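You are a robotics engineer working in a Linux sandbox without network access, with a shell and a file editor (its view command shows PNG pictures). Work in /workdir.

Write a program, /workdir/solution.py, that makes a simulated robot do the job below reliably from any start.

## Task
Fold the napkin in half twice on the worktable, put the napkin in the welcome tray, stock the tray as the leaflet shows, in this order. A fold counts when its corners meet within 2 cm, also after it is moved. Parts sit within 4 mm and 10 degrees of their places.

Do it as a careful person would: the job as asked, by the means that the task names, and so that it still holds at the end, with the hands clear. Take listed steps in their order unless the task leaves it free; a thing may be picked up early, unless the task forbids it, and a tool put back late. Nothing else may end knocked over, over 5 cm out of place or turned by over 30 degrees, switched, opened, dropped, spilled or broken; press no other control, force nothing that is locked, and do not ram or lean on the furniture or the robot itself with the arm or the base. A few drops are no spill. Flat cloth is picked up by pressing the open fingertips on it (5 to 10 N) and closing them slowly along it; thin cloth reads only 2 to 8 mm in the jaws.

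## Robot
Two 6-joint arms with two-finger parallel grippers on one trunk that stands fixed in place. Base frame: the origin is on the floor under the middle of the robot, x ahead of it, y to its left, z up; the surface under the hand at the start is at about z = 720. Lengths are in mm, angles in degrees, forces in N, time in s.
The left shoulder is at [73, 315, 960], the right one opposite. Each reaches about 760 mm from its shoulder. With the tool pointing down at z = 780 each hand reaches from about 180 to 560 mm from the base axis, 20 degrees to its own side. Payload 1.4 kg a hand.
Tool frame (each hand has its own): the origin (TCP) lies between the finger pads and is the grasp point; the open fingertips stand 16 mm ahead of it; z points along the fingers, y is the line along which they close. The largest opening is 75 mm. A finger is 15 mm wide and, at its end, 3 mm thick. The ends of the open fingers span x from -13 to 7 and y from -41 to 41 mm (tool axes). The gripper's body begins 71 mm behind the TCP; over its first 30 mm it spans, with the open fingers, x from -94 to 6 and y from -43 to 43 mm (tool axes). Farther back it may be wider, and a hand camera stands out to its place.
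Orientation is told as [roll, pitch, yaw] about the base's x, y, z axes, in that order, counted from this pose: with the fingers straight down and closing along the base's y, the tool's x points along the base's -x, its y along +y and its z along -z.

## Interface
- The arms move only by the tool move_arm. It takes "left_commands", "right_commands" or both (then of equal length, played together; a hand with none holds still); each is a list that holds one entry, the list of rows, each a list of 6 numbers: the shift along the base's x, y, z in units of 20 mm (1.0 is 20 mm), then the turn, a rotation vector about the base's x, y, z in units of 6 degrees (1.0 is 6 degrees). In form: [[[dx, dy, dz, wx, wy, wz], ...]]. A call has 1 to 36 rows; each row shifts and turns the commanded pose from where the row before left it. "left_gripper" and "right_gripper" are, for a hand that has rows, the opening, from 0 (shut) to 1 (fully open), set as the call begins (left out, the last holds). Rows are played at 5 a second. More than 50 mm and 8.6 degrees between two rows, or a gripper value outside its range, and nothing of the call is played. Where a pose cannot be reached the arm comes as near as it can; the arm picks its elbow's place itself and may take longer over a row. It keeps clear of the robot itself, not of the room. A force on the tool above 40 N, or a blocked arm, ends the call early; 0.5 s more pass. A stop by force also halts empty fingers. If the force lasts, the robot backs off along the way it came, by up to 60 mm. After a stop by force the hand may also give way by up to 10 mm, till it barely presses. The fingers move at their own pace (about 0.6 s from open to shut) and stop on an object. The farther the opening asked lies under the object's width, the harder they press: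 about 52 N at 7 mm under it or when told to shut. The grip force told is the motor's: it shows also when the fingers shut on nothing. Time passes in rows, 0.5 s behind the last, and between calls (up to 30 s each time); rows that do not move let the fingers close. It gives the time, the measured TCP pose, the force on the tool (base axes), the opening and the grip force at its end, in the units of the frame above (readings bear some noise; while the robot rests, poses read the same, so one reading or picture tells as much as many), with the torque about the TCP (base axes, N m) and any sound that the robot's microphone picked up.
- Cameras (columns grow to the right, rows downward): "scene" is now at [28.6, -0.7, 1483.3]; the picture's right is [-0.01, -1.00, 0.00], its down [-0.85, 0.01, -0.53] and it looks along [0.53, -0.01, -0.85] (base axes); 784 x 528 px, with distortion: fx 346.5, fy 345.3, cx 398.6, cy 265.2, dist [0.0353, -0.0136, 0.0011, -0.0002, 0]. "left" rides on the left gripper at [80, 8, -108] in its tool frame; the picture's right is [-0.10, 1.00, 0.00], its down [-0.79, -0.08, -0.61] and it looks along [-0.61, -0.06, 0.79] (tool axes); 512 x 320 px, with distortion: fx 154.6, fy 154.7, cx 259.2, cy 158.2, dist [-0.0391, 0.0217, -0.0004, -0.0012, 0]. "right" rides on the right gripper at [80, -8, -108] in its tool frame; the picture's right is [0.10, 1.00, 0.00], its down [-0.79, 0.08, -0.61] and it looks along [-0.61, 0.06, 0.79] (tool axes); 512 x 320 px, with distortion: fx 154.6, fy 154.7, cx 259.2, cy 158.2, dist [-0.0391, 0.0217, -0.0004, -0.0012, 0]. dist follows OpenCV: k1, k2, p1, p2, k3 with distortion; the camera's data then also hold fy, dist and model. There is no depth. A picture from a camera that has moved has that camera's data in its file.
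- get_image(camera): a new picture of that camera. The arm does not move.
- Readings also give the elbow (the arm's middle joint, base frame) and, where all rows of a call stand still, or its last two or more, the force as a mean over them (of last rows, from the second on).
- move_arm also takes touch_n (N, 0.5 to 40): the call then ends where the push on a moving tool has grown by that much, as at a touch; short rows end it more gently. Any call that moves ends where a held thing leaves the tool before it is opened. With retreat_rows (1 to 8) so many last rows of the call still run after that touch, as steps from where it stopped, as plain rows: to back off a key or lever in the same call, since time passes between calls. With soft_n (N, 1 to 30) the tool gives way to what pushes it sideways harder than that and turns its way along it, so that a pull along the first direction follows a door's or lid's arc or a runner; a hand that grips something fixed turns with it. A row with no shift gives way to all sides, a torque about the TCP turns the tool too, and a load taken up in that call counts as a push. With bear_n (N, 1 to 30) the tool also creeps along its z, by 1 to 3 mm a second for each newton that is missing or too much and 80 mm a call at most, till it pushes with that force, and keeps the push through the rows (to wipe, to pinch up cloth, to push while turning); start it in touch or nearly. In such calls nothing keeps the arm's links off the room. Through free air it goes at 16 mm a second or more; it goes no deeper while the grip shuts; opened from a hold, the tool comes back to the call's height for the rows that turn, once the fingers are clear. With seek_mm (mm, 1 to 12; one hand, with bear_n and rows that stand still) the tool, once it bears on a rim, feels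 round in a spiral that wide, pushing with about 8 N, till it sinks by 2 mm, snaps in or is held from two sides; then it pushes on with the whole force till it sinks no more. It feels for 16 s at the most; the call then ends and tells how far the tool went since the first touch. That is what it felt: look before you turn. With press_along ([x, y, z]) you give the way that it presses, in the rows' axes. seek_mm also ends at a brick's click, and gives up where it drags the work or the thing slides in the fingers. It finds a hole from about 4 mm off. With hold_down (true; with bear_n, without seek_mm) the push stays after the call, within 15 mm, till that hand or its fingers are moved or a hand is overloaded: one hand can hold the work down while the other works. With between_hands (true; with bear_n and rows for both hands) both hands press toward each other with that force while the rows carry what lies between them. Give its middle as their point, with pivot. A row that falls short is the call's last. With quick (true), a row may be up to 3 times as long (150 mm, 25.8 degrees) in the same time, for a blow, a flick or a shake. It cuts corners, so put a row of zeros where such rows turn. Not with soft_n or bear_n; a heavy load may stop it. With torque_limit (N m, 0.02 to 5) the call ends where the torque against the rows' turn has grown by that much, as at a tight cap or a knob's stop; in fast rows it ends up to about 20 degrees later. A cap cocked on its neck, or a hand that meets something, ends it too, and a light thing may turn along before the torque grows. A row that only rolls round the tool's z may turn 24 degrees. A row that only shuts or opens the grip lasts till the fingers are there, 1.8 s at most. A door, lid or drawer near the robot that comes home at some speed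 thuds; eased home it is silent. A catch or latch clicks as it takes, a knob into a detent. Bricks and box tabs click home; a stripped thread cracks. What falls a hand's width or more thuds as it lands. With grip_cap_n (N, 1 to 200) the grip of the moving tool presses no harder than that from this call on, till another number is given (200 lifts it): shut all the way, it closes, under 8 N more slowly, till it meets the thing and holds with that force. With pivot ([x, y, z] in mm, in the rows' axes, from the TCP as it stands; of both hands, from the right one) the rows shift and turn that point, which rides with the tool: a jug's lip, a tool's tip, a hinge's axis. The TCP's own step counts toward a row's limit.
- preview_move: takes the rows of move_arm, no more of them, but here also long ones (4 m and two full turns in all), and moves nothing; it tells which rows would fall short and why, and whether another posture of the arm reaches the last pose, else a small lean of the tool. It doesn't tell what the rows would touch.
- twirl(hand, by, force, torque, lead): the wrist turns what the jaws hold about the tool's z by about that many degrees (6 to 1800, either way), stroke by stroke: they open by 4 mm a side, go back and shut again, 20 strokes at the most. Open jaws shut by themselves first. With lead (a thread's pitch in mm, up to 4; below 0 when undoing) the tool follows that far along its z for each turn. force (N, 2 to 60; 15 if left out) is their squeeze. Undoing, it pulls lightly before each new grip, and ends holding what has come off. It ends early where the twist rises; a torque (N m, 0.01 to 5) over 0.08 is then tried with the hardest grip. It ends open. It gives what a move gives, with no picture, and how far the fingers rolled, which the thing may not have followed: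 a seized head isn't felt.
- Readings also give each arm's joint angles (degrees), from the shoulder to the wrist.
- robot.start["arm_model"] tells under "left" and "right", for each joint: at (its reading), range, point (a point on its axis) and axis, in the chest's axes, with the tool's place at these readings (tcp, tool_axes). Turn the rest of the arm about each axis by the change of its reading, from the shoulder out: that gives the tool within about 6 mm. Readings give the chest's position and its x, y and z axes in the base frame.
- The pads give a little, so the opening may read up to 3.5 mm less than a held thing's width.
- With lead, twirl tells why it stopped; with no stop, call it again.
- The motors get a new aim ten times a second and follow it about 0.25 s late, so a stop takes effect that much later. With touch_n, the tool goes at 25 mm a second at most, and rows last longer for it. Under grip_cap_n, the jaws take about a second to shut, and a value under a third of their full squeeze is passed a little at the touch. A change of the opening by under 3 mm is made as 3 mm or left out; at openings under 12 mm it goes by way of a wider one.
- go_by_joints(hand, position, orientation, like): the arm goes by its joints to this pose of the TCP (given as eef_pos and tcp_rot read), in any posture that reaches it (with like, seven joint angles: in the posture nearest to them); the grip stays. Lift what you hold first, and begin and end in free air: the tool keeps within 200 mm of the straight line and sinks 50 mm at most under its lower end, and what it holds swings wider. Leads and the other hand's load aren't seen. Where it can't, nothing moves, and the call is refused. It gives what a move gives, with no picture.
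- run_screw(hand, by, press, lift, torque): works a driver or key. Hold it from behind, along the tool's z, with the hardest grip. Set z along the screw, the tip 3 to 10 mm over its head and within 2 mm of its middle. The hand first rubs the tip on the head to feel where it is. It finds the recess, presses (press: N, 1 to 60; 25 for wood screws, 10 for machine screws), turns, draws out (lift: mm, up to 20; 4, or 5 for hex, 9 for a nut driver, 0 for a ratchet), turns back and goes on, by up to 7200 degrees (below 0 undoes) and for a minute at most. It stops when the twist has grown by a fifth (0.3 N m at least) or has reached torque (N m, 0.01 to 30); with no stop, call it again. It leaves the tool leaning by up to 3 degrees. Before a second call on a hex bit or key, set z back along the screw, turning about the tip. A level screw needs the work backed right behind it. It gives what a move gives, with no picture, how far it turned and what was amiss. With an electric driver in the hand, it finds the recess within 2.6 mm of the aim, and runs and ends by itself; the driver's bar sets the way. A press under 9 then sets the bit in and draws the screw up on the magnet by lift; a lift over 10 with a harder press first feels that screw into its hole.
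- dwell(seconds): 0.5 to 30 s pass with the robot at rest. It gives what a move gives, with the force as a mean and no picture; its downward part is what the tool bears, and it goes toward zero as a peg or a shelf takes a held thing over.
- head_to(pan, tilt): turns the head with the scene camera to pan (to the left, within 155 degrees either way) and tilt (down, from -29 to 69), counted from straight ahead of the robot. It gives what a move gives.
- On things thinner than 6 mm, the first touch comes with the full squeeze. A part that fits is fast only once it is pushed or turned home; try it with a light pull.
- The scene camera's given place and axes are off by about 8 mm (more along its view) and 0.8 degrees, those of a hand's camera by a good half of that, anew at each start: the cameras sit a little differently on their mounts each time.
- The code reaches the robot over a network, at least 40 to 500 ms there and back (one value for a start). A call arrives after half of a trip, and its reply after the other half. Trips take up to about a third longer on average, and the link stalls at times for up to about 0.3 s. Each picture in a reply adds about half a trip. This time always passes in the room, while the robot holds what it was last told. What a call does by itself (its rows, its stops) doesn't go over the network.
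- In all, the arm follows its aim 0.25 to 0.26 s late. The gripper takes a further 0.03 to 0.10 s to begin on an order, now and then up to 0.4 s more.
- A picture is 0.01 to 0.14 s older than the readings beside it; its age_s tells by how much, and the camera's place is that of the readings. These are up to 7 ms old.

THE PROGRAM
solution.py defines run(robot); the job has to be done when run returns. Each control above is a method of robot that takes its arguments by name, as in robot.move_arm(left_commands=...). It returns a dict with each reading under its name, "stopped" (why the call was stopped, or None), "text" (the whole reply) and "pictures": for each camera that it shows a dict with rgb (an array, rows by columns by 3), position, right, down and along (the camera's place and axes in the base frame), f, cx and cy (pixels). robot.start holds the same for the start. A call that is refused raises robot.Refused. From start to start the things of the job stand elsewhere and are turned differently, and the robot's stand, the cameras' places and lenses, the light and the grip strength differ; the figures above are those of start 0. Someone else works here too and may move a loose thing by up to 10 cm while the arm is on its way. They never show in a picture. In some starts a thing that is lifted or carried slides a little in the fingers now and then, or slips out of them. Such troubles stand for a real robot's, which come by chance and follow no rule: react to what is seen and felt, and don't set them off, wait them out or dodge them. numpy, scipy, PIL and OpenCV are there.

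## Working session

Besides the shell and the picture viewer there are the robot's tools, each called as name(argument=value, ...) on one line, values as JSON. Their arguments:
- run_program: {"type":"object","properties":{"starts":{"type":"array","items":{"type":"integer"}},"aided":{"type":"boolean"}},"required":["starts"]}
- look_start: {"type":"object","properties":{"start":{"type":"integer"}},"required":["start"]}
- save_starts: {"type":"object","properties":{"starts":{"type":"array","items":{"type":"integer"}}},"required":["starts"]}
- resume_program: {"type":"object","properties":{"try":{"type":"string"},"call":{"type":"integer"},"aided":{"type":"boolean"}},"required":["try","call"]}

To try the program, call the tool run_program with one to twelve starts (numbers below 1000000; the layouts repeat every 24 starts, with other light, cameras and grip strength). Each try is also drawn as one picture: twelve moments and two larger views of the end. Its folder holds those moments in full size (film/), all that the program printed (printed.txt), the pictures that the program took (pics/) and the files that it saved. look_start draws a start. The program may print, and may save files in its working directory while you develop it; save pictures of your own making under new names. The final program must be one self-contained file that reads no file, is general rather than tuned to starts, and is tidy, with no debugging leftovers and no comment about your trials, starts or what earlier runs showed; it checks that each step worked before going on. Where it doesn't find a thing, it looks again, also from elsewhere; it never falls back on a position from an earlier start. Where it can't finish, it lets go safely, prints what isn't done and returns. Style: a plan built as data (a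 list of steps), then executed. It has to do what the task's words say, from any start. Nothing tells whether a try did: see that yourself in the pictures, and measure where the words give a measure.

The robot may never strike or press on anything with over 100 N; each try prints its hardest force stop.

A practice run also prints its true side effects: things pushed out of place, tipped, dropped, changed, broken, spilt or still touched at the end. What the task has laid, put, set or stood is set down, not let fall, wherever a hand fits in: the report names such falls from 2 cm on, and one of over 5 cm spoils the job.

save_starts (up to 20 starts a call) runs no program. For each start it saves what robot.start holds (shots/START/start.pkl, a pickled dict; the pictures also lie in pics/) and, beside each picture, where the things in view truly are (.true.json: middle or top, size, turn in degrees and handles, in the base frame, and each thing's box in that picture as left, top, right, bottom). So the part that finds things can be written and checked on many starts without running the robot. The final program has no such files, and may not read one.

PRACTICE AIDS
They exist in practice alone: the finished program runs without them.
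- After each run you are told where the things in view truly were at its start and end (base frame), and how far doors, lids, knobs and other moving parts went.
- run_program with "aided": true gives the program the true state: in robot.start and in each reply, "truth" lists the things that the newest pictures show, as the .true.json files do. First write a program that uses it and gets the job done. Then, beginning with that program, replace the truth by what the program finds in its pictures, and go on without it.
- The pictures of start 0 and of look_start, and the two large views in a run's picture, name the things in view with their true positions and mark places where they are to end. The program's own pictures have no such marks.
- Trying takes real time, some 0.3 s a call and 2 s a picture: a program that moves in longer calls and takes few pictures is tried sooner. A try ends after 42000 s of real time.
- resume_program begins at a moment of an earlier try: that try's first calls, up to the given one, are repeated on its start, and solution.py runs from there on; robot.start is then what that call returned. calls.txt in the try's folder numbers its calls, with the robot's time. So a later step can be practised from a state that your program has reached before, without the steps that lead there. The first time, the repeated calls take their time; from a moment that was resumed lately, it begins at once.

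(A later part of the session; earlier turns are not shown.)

View /workdir/dev/a.png

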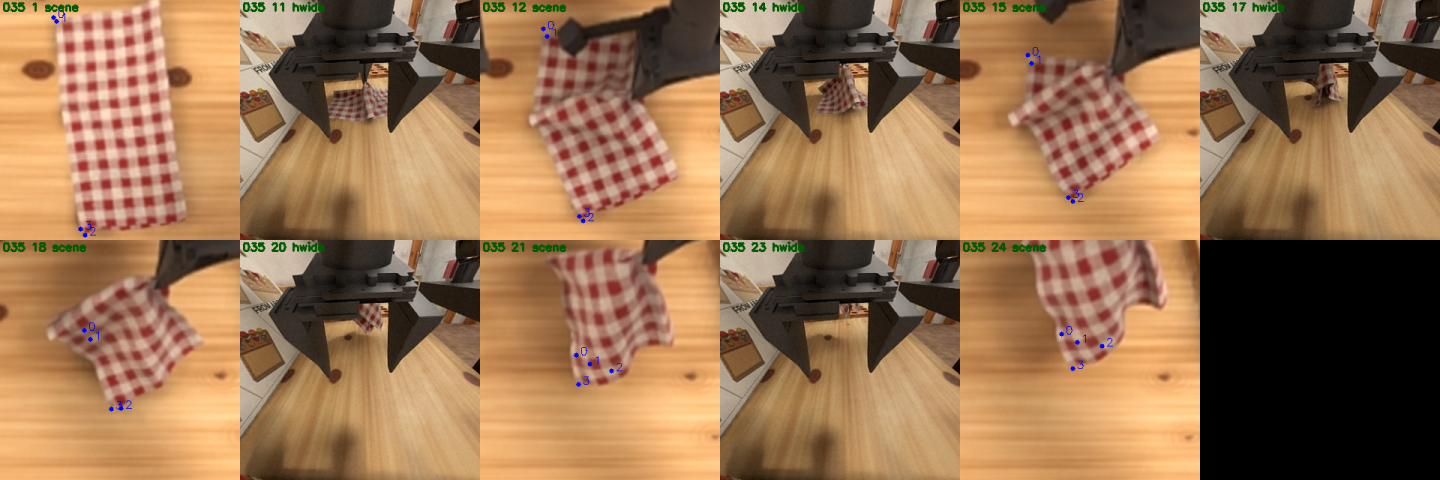

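```bash
cd /workdir && ls && ls dev dev/src && wc -l dev/src/*.py
```

```text
dev
pics
runs
shots
solution.py
start0
dev:
__pycache__
a.png
b.png
base.py
bot0.py
build.py
cl.py
cloths.pkl
edge.py
foldx.py
fric.py
fric2.py
hs.py
kin0.py
m0.png
m1.png
m2.png
m3.png
mock.py
mont.py
o.txt
p_f2.py
p_fold.py
p_k.py
p_pt.py
p_ridge.py
p_rv.py
p_sw.py
reach.py
rect.py
reg.py
reg19.pkl
reg2.pkl
reg44.pkl
reg8.pkl
sm.sh
sol.py
src
src_old1
t1.py
t10.py
t11.py
t12.py
t13.py
t14.py
t15.py
t16.py
t17.py
t18.py
t19.py
t2.py
t20.py
t21.py
t22.py
t23.py
t24.py
t25.py
t26.py
t27.py
t28.py
t3.py
t4.py
t5.py
t6.py
t7.py
t8.py
t9.py
tips.py
truth.txt
variants.txt
vw.py

dev/src:
a_geometry.py
b_table.py
c_arms.py
d_room.py
g_cloth.py
k_hands.py
m_napkin.py
  211 dev/src/a_geometry.py
  159 dev/src/b_table.py
  333 dev/src/c_arms.py
   35 dev/src/d_room.py
  130 dev/src/g_cloth.py
  102 dev/src/k_hands.py
  314 dev/src/m_napkin.py
 1284 total
```

```bash
cd /workdir/dev && cat src/a_geometry.py src/b_table.py src/c_arms.py src/d_room.py
```

```text
"""Folds the napkin twice, lays it in the welcome tray and stocks the tray as the leaflet shows.

Lengths are in mm. A pose is a pair (position, rotation matrix). The head camera, levelled on the
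table's edges, gives a map of the table top. Hand pictures are matched to that map, which tells
where the soft arms truly are; all work is done in the frame of that map.
"""
import copy
import itertools
from dataclasses import dataclass, field, replace

import cv2
import numpy as np
from scipy import ndimage
from scipy.optimize import least_squares, minimize
from scipy.spatial.transform import Rotation

# ---------------------------------------------------------------- geometry

X, Y, Z = np.eye(3)
DOWN = np.diag([-1.0, 1.0, -1.0])
JOINTS = [0, 1, 3, 4, 5, 6]


class Trouble(Exception):
    """A step did not work out."""


def first(candidates, complaint):
    """The first candidate that is not None."""
    for candidate in candidates:
        if candidate is not None:
            return candidate
    raise Trouble(complaint)


def norm(v):
    return float(np.linalg.norm(v))


def unit(v):
    v = np.asarray(v, float)
    return v / max(norm(v), 1e-9)


def flat(v):
    return np.array([v[0], v[1], 0.0])


def at_height(p, z):
    return np.array([p[0], p[1], z], float)


def heading(degrees):
    return np.array([np.cos(np.radians(degrees)), np.sin(np.radians(degrees)), 0.0])


def bearing(v):
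    return float(np.degrees(np.arctan2(v[1], v[0])))


def wrap(degrees, period=360.0):
    return (degrees + period / 2) % period - period / 2


def turn(vector):
    return cv2.Rodrigues(np.asarray(vector, float))[0]


def turn_of(R):
    return Rotation.from_matrix(R).as_rotvec()


def angle_between(R, S):
    return float(np.degrees(np.arccos(np.clip((np.trace(R.T @ S) - 1) / 2, -1, 1))))


def tool(yaw, lean=0.0, roll=0.0):
    """Fingers down, the camera behind them as seen along `yaw`, the tips leaning ahead by `lean`."""
    return Rotation.from_euler('xyz', [roll, -lean, yaw], degrees=True).as_matrix() @ DOWN


def blend(a, b, t):
    return a[0] + t * (b[0] - a[0]), turn(t * turn_of(b[1] @ a[1].T)) @ a[1]


def shifted(pose, by):
    return pose[0] + by, pose[1]


class Chain:
    """An arm's kinematics."""

    def __init__(self, model, chest):
        P = np.array(model['point'], float)[JOINTS] + chest
        A = np.array([unit(a) for a in np.array(model['axis'], float)[JOINTS]])
        p = np.array(model['tcp'], float) + chest
        R = Rotation.from_matrix(np.array(model['tool_axes']).T).as_matrix()
        for i, a in enumerate(np.radians(model['at'])[JOINTS]):
            back = turn(-a * A[i])
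            P[i + 1:] = P[i] + (P[i + 1:] - P[i]) @ back.T
            A[i + 1:] = A[i + 1:] @ back.T
            p, R = P[i] + back @ (p - P[i]), back @ R
        self.P, self.A, self.p, self.R = P, A, p, R
        self.low, self.high = np.radians(np.array(model['range'])[JOINTS]).T
        self.base = flat(P[0])

    def frames(self, q):
        """The tool's pose, and a point and the axis of each joint."""
        R, t = np.eye(3), np.zeros(3)
        P, A = np.zeros((6, 3)), np.zeros((6, 3))
        for i in range(6):
            P[i], A[i] = R @ self.P[i] + t, R @ self.A[i]
            R = R @ turn(q[i] * self.A[i])
            t = P[i] - R @ self.P[i]
        return R @ self.p + t, R @ self.R, P, A

    def pose(self, q):
        return self.frames(q)[:2]

    def solve(self, pose, q=None, margin=2.0):
        """Joint angles for a pose, `margin` degrees inside their ranges (the elbow thrice that); None if there are none."""
        p, R = pose
        low, high = self.low + np.radians(margin), self.high - np.radians(margin)
        low[2] += np.radians(max(2 * margin, 0))
        if q is None:
            q = np.array([np.radians(bearing(p - self.base)) * self.A[0][2], 0.9, 1.1, 0.9, 1.57, 0.0])
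            q[5] = np.clip(turn_of(self.pose(q)[1].T @ R)[2] * (self.A[5] @ self.R[:, 2]), -2, 2)
        q = np.clip(q, low, high)
        for _ in range(30):
            at, Rat, P, A = self.frames(q)
            e = np.concatenate([p - at, 200 * cv2.Rodrigues(R @ Rat.T)[0].ravel()])
            if np.abs(e).max() < 0.05:
                return q
            arm = at - P
            J = np.vstack([(A[:, [1, 2, 0]] * arm[:, [2, 0, 1]] - A[:, [2, 0, 1]] * arm[:, [1, 2, 0]]).T, 200 * A.T])
            dq = np.linalg.solve(J.T @ J + 10 * np.eye(6), J.T @ e)
            new = np.clip(q + dq * min(1, 0.5 / np.abs(dq).max()), low, high)
            if np.abs(new - q).max() < 2e-3 and np.abs(e).max() > 3:
                break
            q = new
        return None


class View:
    """A picture with its camera."""

    def __init__(self, picture):
        self.rgb = picture['rgb']
        self.p = np.array(picture['position'], float)
        axes = np.array([picture['right'], picture['down'], picture['along']], float)
        self.R = Rotation.from_matrix(axes.T).as_matrix()
        self.K = np.array([[picture['f'], 0, picture['cx']], [0, picture['fy'], picture['cy']], [0, 0, 1.0]])
        self.dist = np.array(picture['dist'], float)

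    def placed(self, p, R):
        view = copy.copy(self)
        view.p, view.R = p, R
        return view

    def moved(self, shift, spin=np.zeros(3)):
        return self.placed(self.p + shift, turn(spin) @ self.R)

    def project(self, points):
        c = (np.asarray(points, float) - self.p) @ self.R
        z = np.maximum(c[..., 2], 1e-3)
        x, y = np.clip(c[..., 0] / z, -3, 3), np.clip(c[..., 1] / z, -3, 3)
        k1, k2, p1, p2 = self.dist[:4]
        r2 = np.minimum(x * x + y * y, 4.0)
        g = 1 + k1 * r2 + k2 * r2 * r2
        u = x * g + 2 * p1 * x * y + p2 * (r2 + 2 * x * x)
        v = y * g + p1 * (r2 + 2 * y * y) + 2 * p2 * x * y
        return np.stack([u * self.K[0, 0] + self.K[0, 2], v * self.K[1, 1] + self.K[1, 2]], -1)

    def rays(self, uv):
        uv = np.asarray(uv, float)
        n = cv2.undistortPointsIter(uv.reshape(-1, 1, 2), self.K, self.dist, None, None, (3, 20, 1e-6)).reshape(-1, 2)
        return (np.c_[n, np.ones(len(n))] @ self.R.T).reshape(uv.shape[:-1] + (3,))

    def on_plane(self, uv, z):
        d = self.rays(uv)
        return self.p + d * ((z - self.p[2]) / d[..., 2:])

    def shows(self, uv, pad=2):
        h, w = self.rgb.shape[:2]
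        return (uv[..., 0] > pad) & (uv[..., 0] < w - 1 - pad) & (uv[..., 1] > pad) & (uv[..., 1] < h - 1 - pad)


def sample(image, uv):
    grid = uv.astype(np.float32) if uv.ndim == 3 else uv.astype(np.float32).reshape(1, -1, 2)
    out = cv2.remap(image, grid[..., 0], grid[..., 1], cv2.INTER_LINEAR, borderMode=cv2.BORDER_REPLICATE)
    return out.reshape(uv.shape[:-1] + image.shape[2:])


def blur(image, sigma):
    return cv2.GaussianBlur(np.asarray(image, np.float32), (0, 0), sigma)


def logs(rgb):
    return np.log(rgb.astype(np.float32) + 8)


def disc(radius):
    return cv2.getStructuringElement(cv2.MORPH_ELLIPSE, (2 * radius + 1, 2 * radius + 1))


def grow(mask, radius):
    return cv2.dilate(mask.astype(np.uint8), disc(radius)) > 0


def shrink(mask, radius):
    return cv2.erode(mask.astype(np.uint8), disc(radius)) > 0
# ---------------------------------------------------------------- the table as a map

TABLE_Z = 720.0
TABLE_SIZE = np.array([800.0, 1230.0])
TABLE_THICK = 25.0
CELL = 2.0


def find_edge(view, middle, out, half, search):
    """Pixels on the straight edge near `middle` at which wood ends towards `out`."""
    along = np.cross(out, Z)
    s, t = np.arange(-search, search + 1.0), np.linspace(-half, half, 90)
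    columns = np.arange(len(t))
    uv = view.project(middle + s[:, None, None] * out + t[None, :, None] * along)
    light = blur(logs(view.rgb)[..., :2].mean(-1), 0.6)
    drop = -np.gradient(blur(sample(light, uv), 0.8), axis=0) * view.shows(uv)
    yellow = blur(sample(view.rgb[..., 1].astype(np.float32) - view.rgb[..., 2], uv), 2)
    merit = np.clip(drop, 0, 0.06) * np.clip(np.roll(yellow, 12, axis=0) / 45, 0, 1) ** 2
    lines = np.concatenate([np.clip(np.arange(len(s))[:, None] + np.round(slope * t).astype(int), 0, len(s) - 1)
                            for slope in np.linspace(-0.06, 0.06, 49)])
    rows = np.clip(lines[merit[lines, columns].sum(1).argmax()] + np.arange(-4, 5)[:, None], 0, len(s) - 1)
    w = np.maximum(drop[rows, columns], 0) ** 3
    good = w.max(0) > 0.012 ** 3
    if good.sum() < 5:
        raise Trouble('an edge of the table is not seen')
    at = (w * s[rows]).sum(0)[good] / w.sum(0)[good]
    return view.project(middle + at[:, None] * out + t[good, None] * along)


def level_on_table(view):
    """The head's view, corrected so that the table has its true shape, and the table's middle."""
    deep, wide = TABLE_SIZE
    under = TABLE_Z - TABLE_THICK
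    near = find_edge(view, np.array([280, 0, under]), -X, 480, 120)
    x = np.median(view.on_plane(near, under)[:, 0])
    right = find_edge(view, np.array([x + deep / 2, -wide / 2 - 20, TABLE_Z]), -Y, deep / 2 - 20, 220)
    y = np.median(view.on_plane(right, TABLE_Z)[:, 1])
    left = find_edge(view, np.array([x + deep / 2, y + wide, TABLE_Z]), Y, deep / 2 - 20, 50)
    far = find_edge(view, np.array([x + deep, y + 220, TABLE_Z]), X, 180, 50)
    edges = [(near, under, 0, -deep / 2, 1.0), (right, TABLE_Z, 1, -wide / 2, 1.0),
             (left, TABLE_Z, 1, wide / 2, 1.0), (far, TABLE_Z, 0, deep / 2, 3.0)]

    def gaps(a):
        v = view.moved(a[:3], np.radians(a[3:6]))
        spin = turn(np.radians(a[8]) * Z)
        return [(((v.on_plane(uv, z) - flat(a[6:8])) @ spin)[:, k] - at) / spread for uv, z, k, at, spread in edges]

    a = np.r_[np.zeros(6), x + deep / 2, y + wide / 2, 0]
    for loss in ('soft_l1', 'cauchy'):
        a = least_squares(lambda a: np.concatenate(gaps(a) + [a[:3] / 8, a[3:6] / 0.7, a[8:] / 0.3]),
                          a, loss=loss, f_scale=1.5).x
    if min((np.abs(g) < 1.5).sum() for g in gaps(a)[:3]) < 45 or abs(a[2]) > 45 or norm(a[3:6]) > 3.5:
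        raise Trouble("the table's edges do not fit together")
    return view.moved(a[:3], np.radians(a[3:6])), a[6:8]


def bare_wood(rgb, seen):
    """Where a picture from above shows wood, knots included."""
    L = logs(rgb)
    red, yellow, light = blur(L[..., 0] - L[..., 1], 0.8), blur(L[..., 1] - L[..., 2], 0.8), L[..., 1]
    warm = seen & (yellow > 0.2) & (red > -0.05) & (light > 4.0)
    if warm.sum() < 50:
        return warm
    red0, yellow0 = np.median(red[warm]), np.median(yellow[warm])
    wood = seen & (np.abs(red - red0) < 0.16) & (np.abs(yellow - yellow0) < 0.2) & (light > 3.8)
    _, labels, stats, _ = cv2.connectedComponentsWithStats((~wood).astype(np.uint8))
    for i in np.flatnonzero(stats[:, 4] < 330):
        left, top, w, h = stats[i, :4]
        box = np.s_[top:top + h, left:left + w]
        spot = labels[box] == i
        r = red[box][spot]
        if i and r.mean() > red0 and r.max() < red0 + 0.6 and yellow[box][spot].min() > 0.1 and seen[box][spot].all():
            wood[box] |= spot
    return shrink(wood, 2)


def grain(light, mask, fine, coarse):
    """The wood's pattern, free of shadows and exposure."""
    m = mask.astype(np.float32)

    def mean(a, sigma):
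        return blur(a * m, sigma) / (blur(m, sigma) + 1e-4)

    band = (mean(light, fine) - mean(light, coarse)) * m
    return band / np.sqrt(mean(band * band, 3 * coarse) + 0.012 ** 2)


def brightness(rgb):
    return logs(rgb)[..., 1:].mean(-1)


class TableMap:
    """The table top from straight above."""

    def __init__(self, middle):
        self.low, self.high = middle - TABLE_SIZE / 2, middle + TABLE_SIZE / 2
        x, y = np.meshgrid(*[np.arange(a, b - 1e-6, CELL) for a, b in zip(self.low, self.high)], indexing='ij')
        self.points = np.stack([x, y, np.full(x.shape, TABLE_Z)], -1)
        self.light = np.zeros(x.shape, np.float32)
        self.known = np.zeros(x.shape, bool)

    def add(self, view, covered):
        """Takes in the bare wood of a head picture where the map has none yet."""
        uv = view.project(self.points)
        rgb = sample(view.rgb.astype(np.float32), uv)
        bare = bare_wood(rgb, view.shows(uv)) & ~covered
        bare[:3] = bare[-3:] = bare[:, :3] = bare[:, -3:] = False
        light, both = brightness(rgb), bare & self.known
        light += blur((self.light - light) * both, 12) / (blur(both, 12) + 1e-4)
        self.light = np.where(self.known, self.light, light)
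        self.known |= bare

    def locate(self, view, covered, search):
        """A hand's view moved to where it fits the map, how well it fits and the spread of its pose."""
        reach = min(2.3 * (view.p[2] - TABLE_Z), 420)
        (i, j), n = ((view.p[:2] - self.low) / CELL).astype(int), int(reach / CELL)
        box = np.s_[max(i - n, 0):max(i + n, 0), max(j - n, 0):max(j + n, 0)]
        P, light = self.points[box], self.light[box]
        if min(light.shape) < 20:
            return view, 0.0, None
        usable = self.known[box] & ~covered[box] & (np.linalg.norm(P[..., :2] - view.p[:2], axis=-1) < reach)
        rgb = view.rgb.astype(np.float32)
        coloured = shrink(np.ptp(cv2.blur(rgb, (3, 3)), axis=-1) > 22, 2).astype(np.float32)

        def from_above(v, image, k=1):
            uv = v.project(P[::k, ::k])
            return sample(image, uv), v.shows(uv) & ((P[::k, ::k] - v.p) @ v.R[:, 2] > 20) & (sample(coloured, uv) > 0.9)

        if search:
            pad, soft, tries = 8, blur(brightness(rgb), 0.8), []
            target = np.pad(grain(cv2.blur(light, (2, 2))[::2, ::2], usable[::2, ::2], 0.8, 4), pad)
            back = -134 * view.R[:, 2]
            for spin in np.radians(list(itertools.product(np.arange(-6, 7, 2), repeat=3))):
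                v = view.moved(turn(spin) @ back - back, spin)
                pattern = np.clip(grain(*from_above(v, soft, 2), 0.8, 4), -2, 2)
                _, top, _, at = cv2.minMaxLoc(cv2.matchTemplate(target, pattern, cv2.TM_CCORR))
                tries.append((top, v.moved((flat(at[::-1]) - flat([pad, pad])) * 2 * CELL)))
            view = max(tries, key=lambda t: t[0])[1]
        for fine, coarse, rounds in ((2.5, 10, 5), (1.2, 5, 8)):
            image, seen = from_above(view, rgb)
            wood = bare_wood(image, seen) & usable
            use = shrink(wood, 1)
            if use.sum() < 400:
                return view, 0.0, None
            a = grain(light, wood, fine, coarse)
            for _ in range(rounds):
                b = grain(brightness(from_above(view, rgb)[0]), wood, fine, coarse)
                gx, gy = (g[use] for g in np.gradient((a + b) / 2, CELL))
                d = (P - view.p)[use]
                n = np.c_[gx, gy, -(gx * d[:, 0] + gy * d[:, 1]) / d[:, 2]]
                J, e = np.c_[n, np.cross(d, n)], (b - a)[use]
                w = 1 / (1 + (blur((b - a) ** 2, 4)[use] / 0.4) ** 2) / (1 + e * e)
                H = (J * w[:, None]).T @ J + np.diag([0.3, 0.3, 0.3, 3e3, 3e3, 3e3])
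                step = np.linalg.solve(H, J.T @ (w * e))
< truncated lines 366-437 >
...era on the tool so that the open fingertips are where its pictures show them."""
        self.backdrops.append(rgb[..., 0].astype(np.float32))
        images = self.backdrops[-1], np.percentile(self.backdrops, 85, axis=0).astype(np.float32)
        outlines = TIP_OUTLINES if self.side < 0 else [o * [-1, 1] for o in TIP_OUTLINES[::-1]]
        for i, expected in enumerate(self.camera.project(TIP_APEXES)):
            found = [find_tip(image, outlines[i], expected) for image in images]
            self.tips[i] = max(found + [self.tips[i]], key=lambda tip: tip[1])
        if self.tip_match > 0.8:
            tips = np.array([uv for uv, _ in self.tips])
            self.mount = least_squares(lambda m: np.r_[(self.camera.moved(m).project(TIP_APEXES) - tips).ravel() / 0.3, m / 5],
                                       np.zeros(3)).x
            self.weights = None

    @property
    def tip_match(self):
        return min(match for _, match in self.tips)

    def _features(self, pose):
        return np.concatenate([pose[0] / 220, pose[1][:, 2] / 0.9, pose[1][:, 0] / 2.0])

    def _plane(self, pose):
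        return turn(np.radians(bearing(pose[0] - self.chain.base)) * Z)

    @staticmethod
    def _kernel(a, b):
        d = ((a[:, None] - b[None]) ** 2).sum(-1)
        parts = np.stack([np.ones_like(d), np.exp(-d / 2), np.exp(-d / 0.08)])
        spread = np.array([[6, 7, 0.8]] * 3 + [np.radians([3.5, 1.0, 0.12])] * 3)
        return np.tensordot(spread ** 2, parts, 1)

    def _learn(self):
        """Gaussian-process regression of the true pose's offset from the read one."""
        fixes, offsets, noise = self.fixes[-80:], [], []
        for age, (read, seen, spread) in enumerate(fixes[::-1]):
            R = seen.R @ self.camera.R.T
            lever = -R @ (self.camera.p + self.mount)
            S = self._plane(read).T
            offsets.append(np.r_[S @ (seen.p + lever - read[0]), S @ turn_of(R @ read[1].T)])
            T = np.block([[S, S @ np.cross(np.eye(3), lever).T], [np.zeros((3, 3)), S]])
            stale = np.r_[[1.0] * 3, np.radians([0.15] * 3)] * min(age, 1)
            noise.append(np.diag(T @ spread @ T.T) * (1 if age else 0.3) + stale ** 2)
        self.places = np.array([self._features(read) for read, _, _ in fixes[::-1]])
        K = self._kernel(self.places, self.places)
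        self.weights = np.array([np.linalg.solve(K[k] + np.diag(np.array(noise)[:, k]), np.array(offsets)[:, k])
                                 for k in range(6)])

    def _offset(self, read):
        if not self.fixes:
            return np.zeros(3), np.eye(3)
        if self.weights is None:
            self._learn()
        e = (self._kernel(self._features(read)[None], self.places)[:, 0] * self.weights).sum(1)
        S = self._plane(read)
        return S @ e[:3], turn(S @ e[3:])

    def to_true(self, read):
        shift, spin = self._offset(read)
        return read[0] + shift, spin @ read[1]

    def to_read(self, pose):
        read = pose
        for _ in range(3):
            shift, spin = self._offset(read)
            read = pose[0] - shift, spin.T @ pose[1]
        return read

    @property
    def pose(self):
        return self.to_true(self.read)

    def joints(self, pose, near=None, margin=3.0):
        return self.chain.solve(self.to_read(pose), near, margin)

    def view_from(self, pose, view):
        return view.placed(pose[0] + pose[1] @ (self.camera.p + self.mount), pose[1] @ self.camera.R)

    def shape(self, q, opening):
        """Spheres that fill the hand and the forearm: their middles and radii."""
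        read_p, read_R, P, _ = self.chain.frames(q)
        p, R = self.to_true((read_p, read_R))
        fingers = FINGER + [0, opening / 2, 0, 0]
        hand = np.vstack([fingers, fingers * [1, -1, 1, 1], HAND])
        forearm = P[3] + np.linspace(0, 1, 7)[:, None] * (P[2] - P[3])
        return np.vstack([p + hand[:, :3] @ R.T, forearm]), np.r_[hand[:, 3], [48.0] * 7]

    def along_line(self, *poses):
        """The joints' track for straight moves through the poses."""
        track, a = [self.q], self.pose
        for b in poses:
            n = int(max(norm(b[0] - a[0]) / 20, angle_between(a[1], b[1]) / 6)) + 1
            for t in np.arange(1, n + 1) / n:
                q = self.joints(blend(a, b, t), track[-1], 4.0 if t < 1 else 1.0)
                if q is not None:
                    track.extend(np.linspace(track[-1], q, int(np.abs(q - track[-1]).max() / 0.2) + 2)[1:])
            if q is None:
                raise Trouble(f'the {self.name} hand cannot reach {b[0].round()}')
            a = b
        return np.array(track)

    def along_joints(self, *stops):
        """The joints' track for even turns through the given joint angles."""
        track = [self.q]
        for q in stops:
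            track.extend(np.linspace(track[-1], q, int(np.abs(q - track[-1]).max() / 0.08) + 2)[1:])
        return np.array(track)

    def effort(self, track, pace):
        """For each point of a track, the rows that it takes to get there."""
        poses = [self.chain.pose(q) for q in track]
        steps = [max(norm(b[0] - a[0]) / pace, angle_between(a[1], b[1]) / min(6.0, 0.3 * pace), 1e-6)
                 for a, b in zip(poses, poses[1:])]
        return np.r_[0, np.cumsum(steps)]

    def commands(self, track, pressing):
        """The joint commands that make the joints follow a track in spite of their friction."""
        lead = self.lag if pressing else np.clip(self.lag, -1.35 * SLACK, 1.35 * SLACK)
        held, commands = track[0].copy(), [track[0] + self.lag]
        for q in track[1:]:
            moving = np.abs(q - held) > np.radians(0.04)
            way = np.sign(q - held)
            lead = np.where(moving & (way * lead < 0.7 * SLACK), way * SLACK, lead)
            held = np.where(moving, q, held)
            commands.append(np.clip(q + lead, self.chain.low + 0.004, self.chain.high - 0.004))
        return np.array(commands)

    def fine_command(self, goal, stiffness):
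        """The joint command for a last small correction. Only joints that do more good than harm take part."""
        p, R = self.to_read(goal)
        at, Rat, P, A = self.chain.frames(self.q)
        J = np.vstack([np.cross(A, at - P).T, A.T]) * stiffness[:, None]
        e = np.r_[p - at, turn_of(R @ Rat.T)] * stiffness
        choices = []
        for used in itertools.product((False, True), repeat=6):
            K = J * used
            step = np.linalg.solve(K.T @ K + 300 * np.eye(6), K.T @ e)
            onward = step * self.lag > 0.6 * SLACK_BACK * np.abs(step)
            scatter = K * np.where(onward, SCATTER_ON, SCATTER_BACK)
            choices.append((norm(e - K @ step) ** 2 + 0.7 * (scatter ** 2).sum(), step, onward))
        _, step, onward = min(choices, key=lambda c: c[0])
        way = np.sign(step)
        back = way * (SLACK_BACK + 0.5 * np.clip(way * self.lag + SLACK_BACK, -0.006, 0.002))
        lead = np.where(onward, self.lag - way * np.minimum(SLIP, 0.5 * np.abs(step)), back)
        return self.q + step + np.where(step == 0, self.lag, lead)


def resampled(track, marks, at):
    return np.array([np.interp(at, marks, column) for column in track.T]).T


def rows_between(poses):
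    return np.array([np.r_[(b[0] - a[0]) / 20, np.degrees(turn_of(b[1] @ a[1].T)) / 6] for a, b in zip(poses, poses[1:])])


class Body:
    """The robot: moves in true poses, and pictures with their true cameras."""

    def __init__(self, robot):
        self.robot = robot
        self.left, self.right = Arm('left', robot.start), Arm('right', robot.start)
        self.arms = (self.left, self.right)

    def call(self, control, **arguments):
        try:
            reply = getattr(self.robot, control)(**arguments)
        except self.robot.Refused as refusal:
            raise Trouble(f'{control} was refused: {refusal}')
        if 'left_eef_pos' in reply:
            for arm in self.arms:
                arm.update(reply)
        return reply

    def picture(self, camera):
        return View(self.call('get_image', camera=camera)['pictures'][camera])

    def play(self, tracks, pace=35.0, rest=1, grips=None, pressing=False, loaded=False, **options):
        """Plays joint tracks together, at about `pace` mm a row. Returns why they ended early, if they did.

        With `pressing` a push that the hands already exert is kept; `loaded` hands may be held back by what they touch.
        """
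        efforts = {arm: arm.effort(track, pace) for arm, track in tracks.items()}
        n = int(np.ceil(1.2 * max(e[-1] for e in efforts.values())))
        t = np.linspace(0, 1, n + 1)
        t = np.r_[t - 0.1 * np.sin(2 * np.pi * t) * min(1, 6 / n), np.ones(rest)]
        paths = {arm: resampled(track, efforts[arm], t * efforts[arm][-1]) for arm, track in tracks.items()}
        commands = {arm: arm.commands(path, pressing) for arm, path in paths.items()}
        while True:
            rows = {arm: rows_between([arm.chain.pose(q) for q in c]) for arm, c in commands.items()}
            too_long = np.flatnonzero(np.any([(np.linalg.norm(r[:, :3], axis=1) > 2.4) | (np.linalg.norm(r[:, 3:], axis=1) > 1.4)
                                              for r in rows.values()], axis=0))
            if not len(too_long):
                break
            commands = {arm: np.insert(c, too_long + 1, (c[too_long] + c[too_long + 1]) / 2, axis=0) for arm, c in commands.items()}
        count = len(next(iter(rows.values())))
        for part in np.array_split(np.arange(count), (count + 35) // 36):
            arguments = {arm.name + '_commands': [r[part].tolist()] for arm, r in rows.items()}
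            arguments.update({arm.name + '_gripper': float(np.clip(g / FULL_OPENING, 0, 1)) for arm, g in (grips or {}).items()})
            reply = self.call('move_arm', **arguments, **options)
            if reply['stopped'] or 'out of reach' in reply['text']:
                for arm in tracks:
                    arm.lag = np.zeros(6)
                return reply['stopped'] or SHORT
        for arm in tracks:
            arm.lag = commands[arm][-1] - arm.q
            if not pressing and not loaded:
                steps = np.diff(paths[arm][max(n - 4, 0):n + 1], axis=0)
                last = steps.sum(0)
                sure = (np.abs(last) > np.radians(1.0)) & (np.abs(steps).sum(0) < 1.01 * np.abs(last))
                give = np.radians(0.3)
                middle, half = np.where(sure, np.sign(last) * SLACK, 0), np.where(sure, give, SLACK + give)
                arm.lag = np.clip(arm.lag, middle - half, middle + half)
        return None

    def follow(self, tracks, **options):
        """Plays joint tracks that have to run to about their end."""
        why = self.play(tracks, **options)
        if why and (why != SHORT or any(norm(arm.chain.pose(track[-1])[0] - arm.read[0]) > 25 for arm, track in tracks.items())):
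            raise Trouble(why)

    def move(self, ways, **options):
        """Straight moves through poses, for one arm or both."""
        self.follow({arm: arm.along_line(*poses) for arm, poses in ways.items()}, **options)

    def settle(self, goals, within=1.0, rounds=4, upright=0.5, degrees=1.5):
        """Small moves until the hands are at their goals. `upright` weighs errors in height."""
        stiffness = np.r_[1, 1, upright, [np.degrees(within / degrees)] * 3]
        for _ in range(rounds):
            errors = {arm: np.r_[goal[0] - arm.pose[0], turn_of(goal[1] @ arm.pose[1].T)] * stiffness
                      for arm, goal in goals.items()}
            commands = {arm: arm.fine_command(goals[arm], stiffness) for arm, e in errors.items()
                        if max(norm(e[:3]), norm(e[3:])) > within}
            arguments = {}
            for arm, command in commands.items():
                path = np.linspace(arm.q + arm.lag, command, 3)
                if np.abs(path[-1] - path[0]).max() > 1e-4:
                    rows = rows_between([arm.chain.pose(q) for q in path[[0, 1, 2, 2]]])
                    arguments[arm.name + '_commands'] = [rows.tolist()]
            if not arguments:
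                return
            stopped = self.call('move_arm', **arguments)['stopped']
            for arm, command in commands.items():
                arm.lag = np.zeros(6) if stopped else np.clip(command - arm.q, -2 * SLACK, 2 * SLACK)

    def grip(self, openings, rows=2, **options):
        arguments = {}
        for arm, opening in openings.items():
            arguments[arm.name + '_commands'] = [[[0.0] * 6] * rows]
            arguments[arm.name + '_gripper'] = float(np.clip(opening / FULL_OPENING, 0, 1))
        return self.call('move_arm', **arguments, **options)

    def look(self, arm, table, covered):
        """A hand's picture with its true camera. Its match with the map teaches the arm where it is."""
        given = self.picture(arm.name)
        R = given.R @ arm.camera.R.T
        read = given.p - R @ arm.camera.p, R
        if arm.opening > FULL_OPENING - 0.5 and len(arm.backdrops) < 16:
            arm.fit_mount(given.rgb)
        guess = arm.view_from(arm.to_true(read), given)
        settled = len(arm.fixes) > 2
        view, fit, spread = table.locate(guess, covered, not arm.fixes)
        if arm.fixes and fit < 0.6 and not settled:
            view, fit, spread = table.locate(guess, covered, True)
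        close = norm(view.p - guess.p) < 25 and angle_between(view.R, guess.R) < 3
        self.last_fit = fit, view, guess, spread
        if fit > 0.62 and (close or not settled or fit > 0.8):
            arm.fixes.append((read, view, spread * (0.3 / (1.1 - fit)) ** -2))
            arm.weights = None
        return arm.view_from(arm.to_true(read), given)
# ---------------------------------------------------------------- solids and clearances


@dataclass
class Solid:
    """A box, or a cylinder along its own z."""
    centre: np.ndarray
    axes: np.ndarray
    half: np.ndarray
    round: bool = False

    def distance(self, points):
        c = np.abs((points - self.centre) @ self.axes)
        d = np.stack([np.hypot(c[..., 0], c[..., 1]), c[..., 2]], -1) - self.half[1:] if self.round else c - self.half
        return np.linalg.norm(np.maximum(d, 0), axis=-1) + np.minimum(d.max(-1), 0)


def block(low, high):
    return Solid((np.array(low) + high) / 2, np.eye(3), (np.array(high) - low) / 2)


def furniture(table):
    """The robot's platform and the cabinets beside the table."""
    (near, right), (_, left) = table.low, table.high
    return [block([-300, -420, 600], [170, 420, 862]),
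            block([near + 280, left, 600], [1500, 1500, 865]), block([near + 280, -1500, 600], [1500, right, 865])]


def clearance(spheres, solids):
    middles, radii = spheres
    return min([(solid.distance(middles) - radii).min() for solid in solids], default=1e3)


def gap_between(a, b):
    return (np.linalg.norm(a[0][:, None] - b[0][None], axis=-1) - a[1][:, None] - b[1][None]).min()
```

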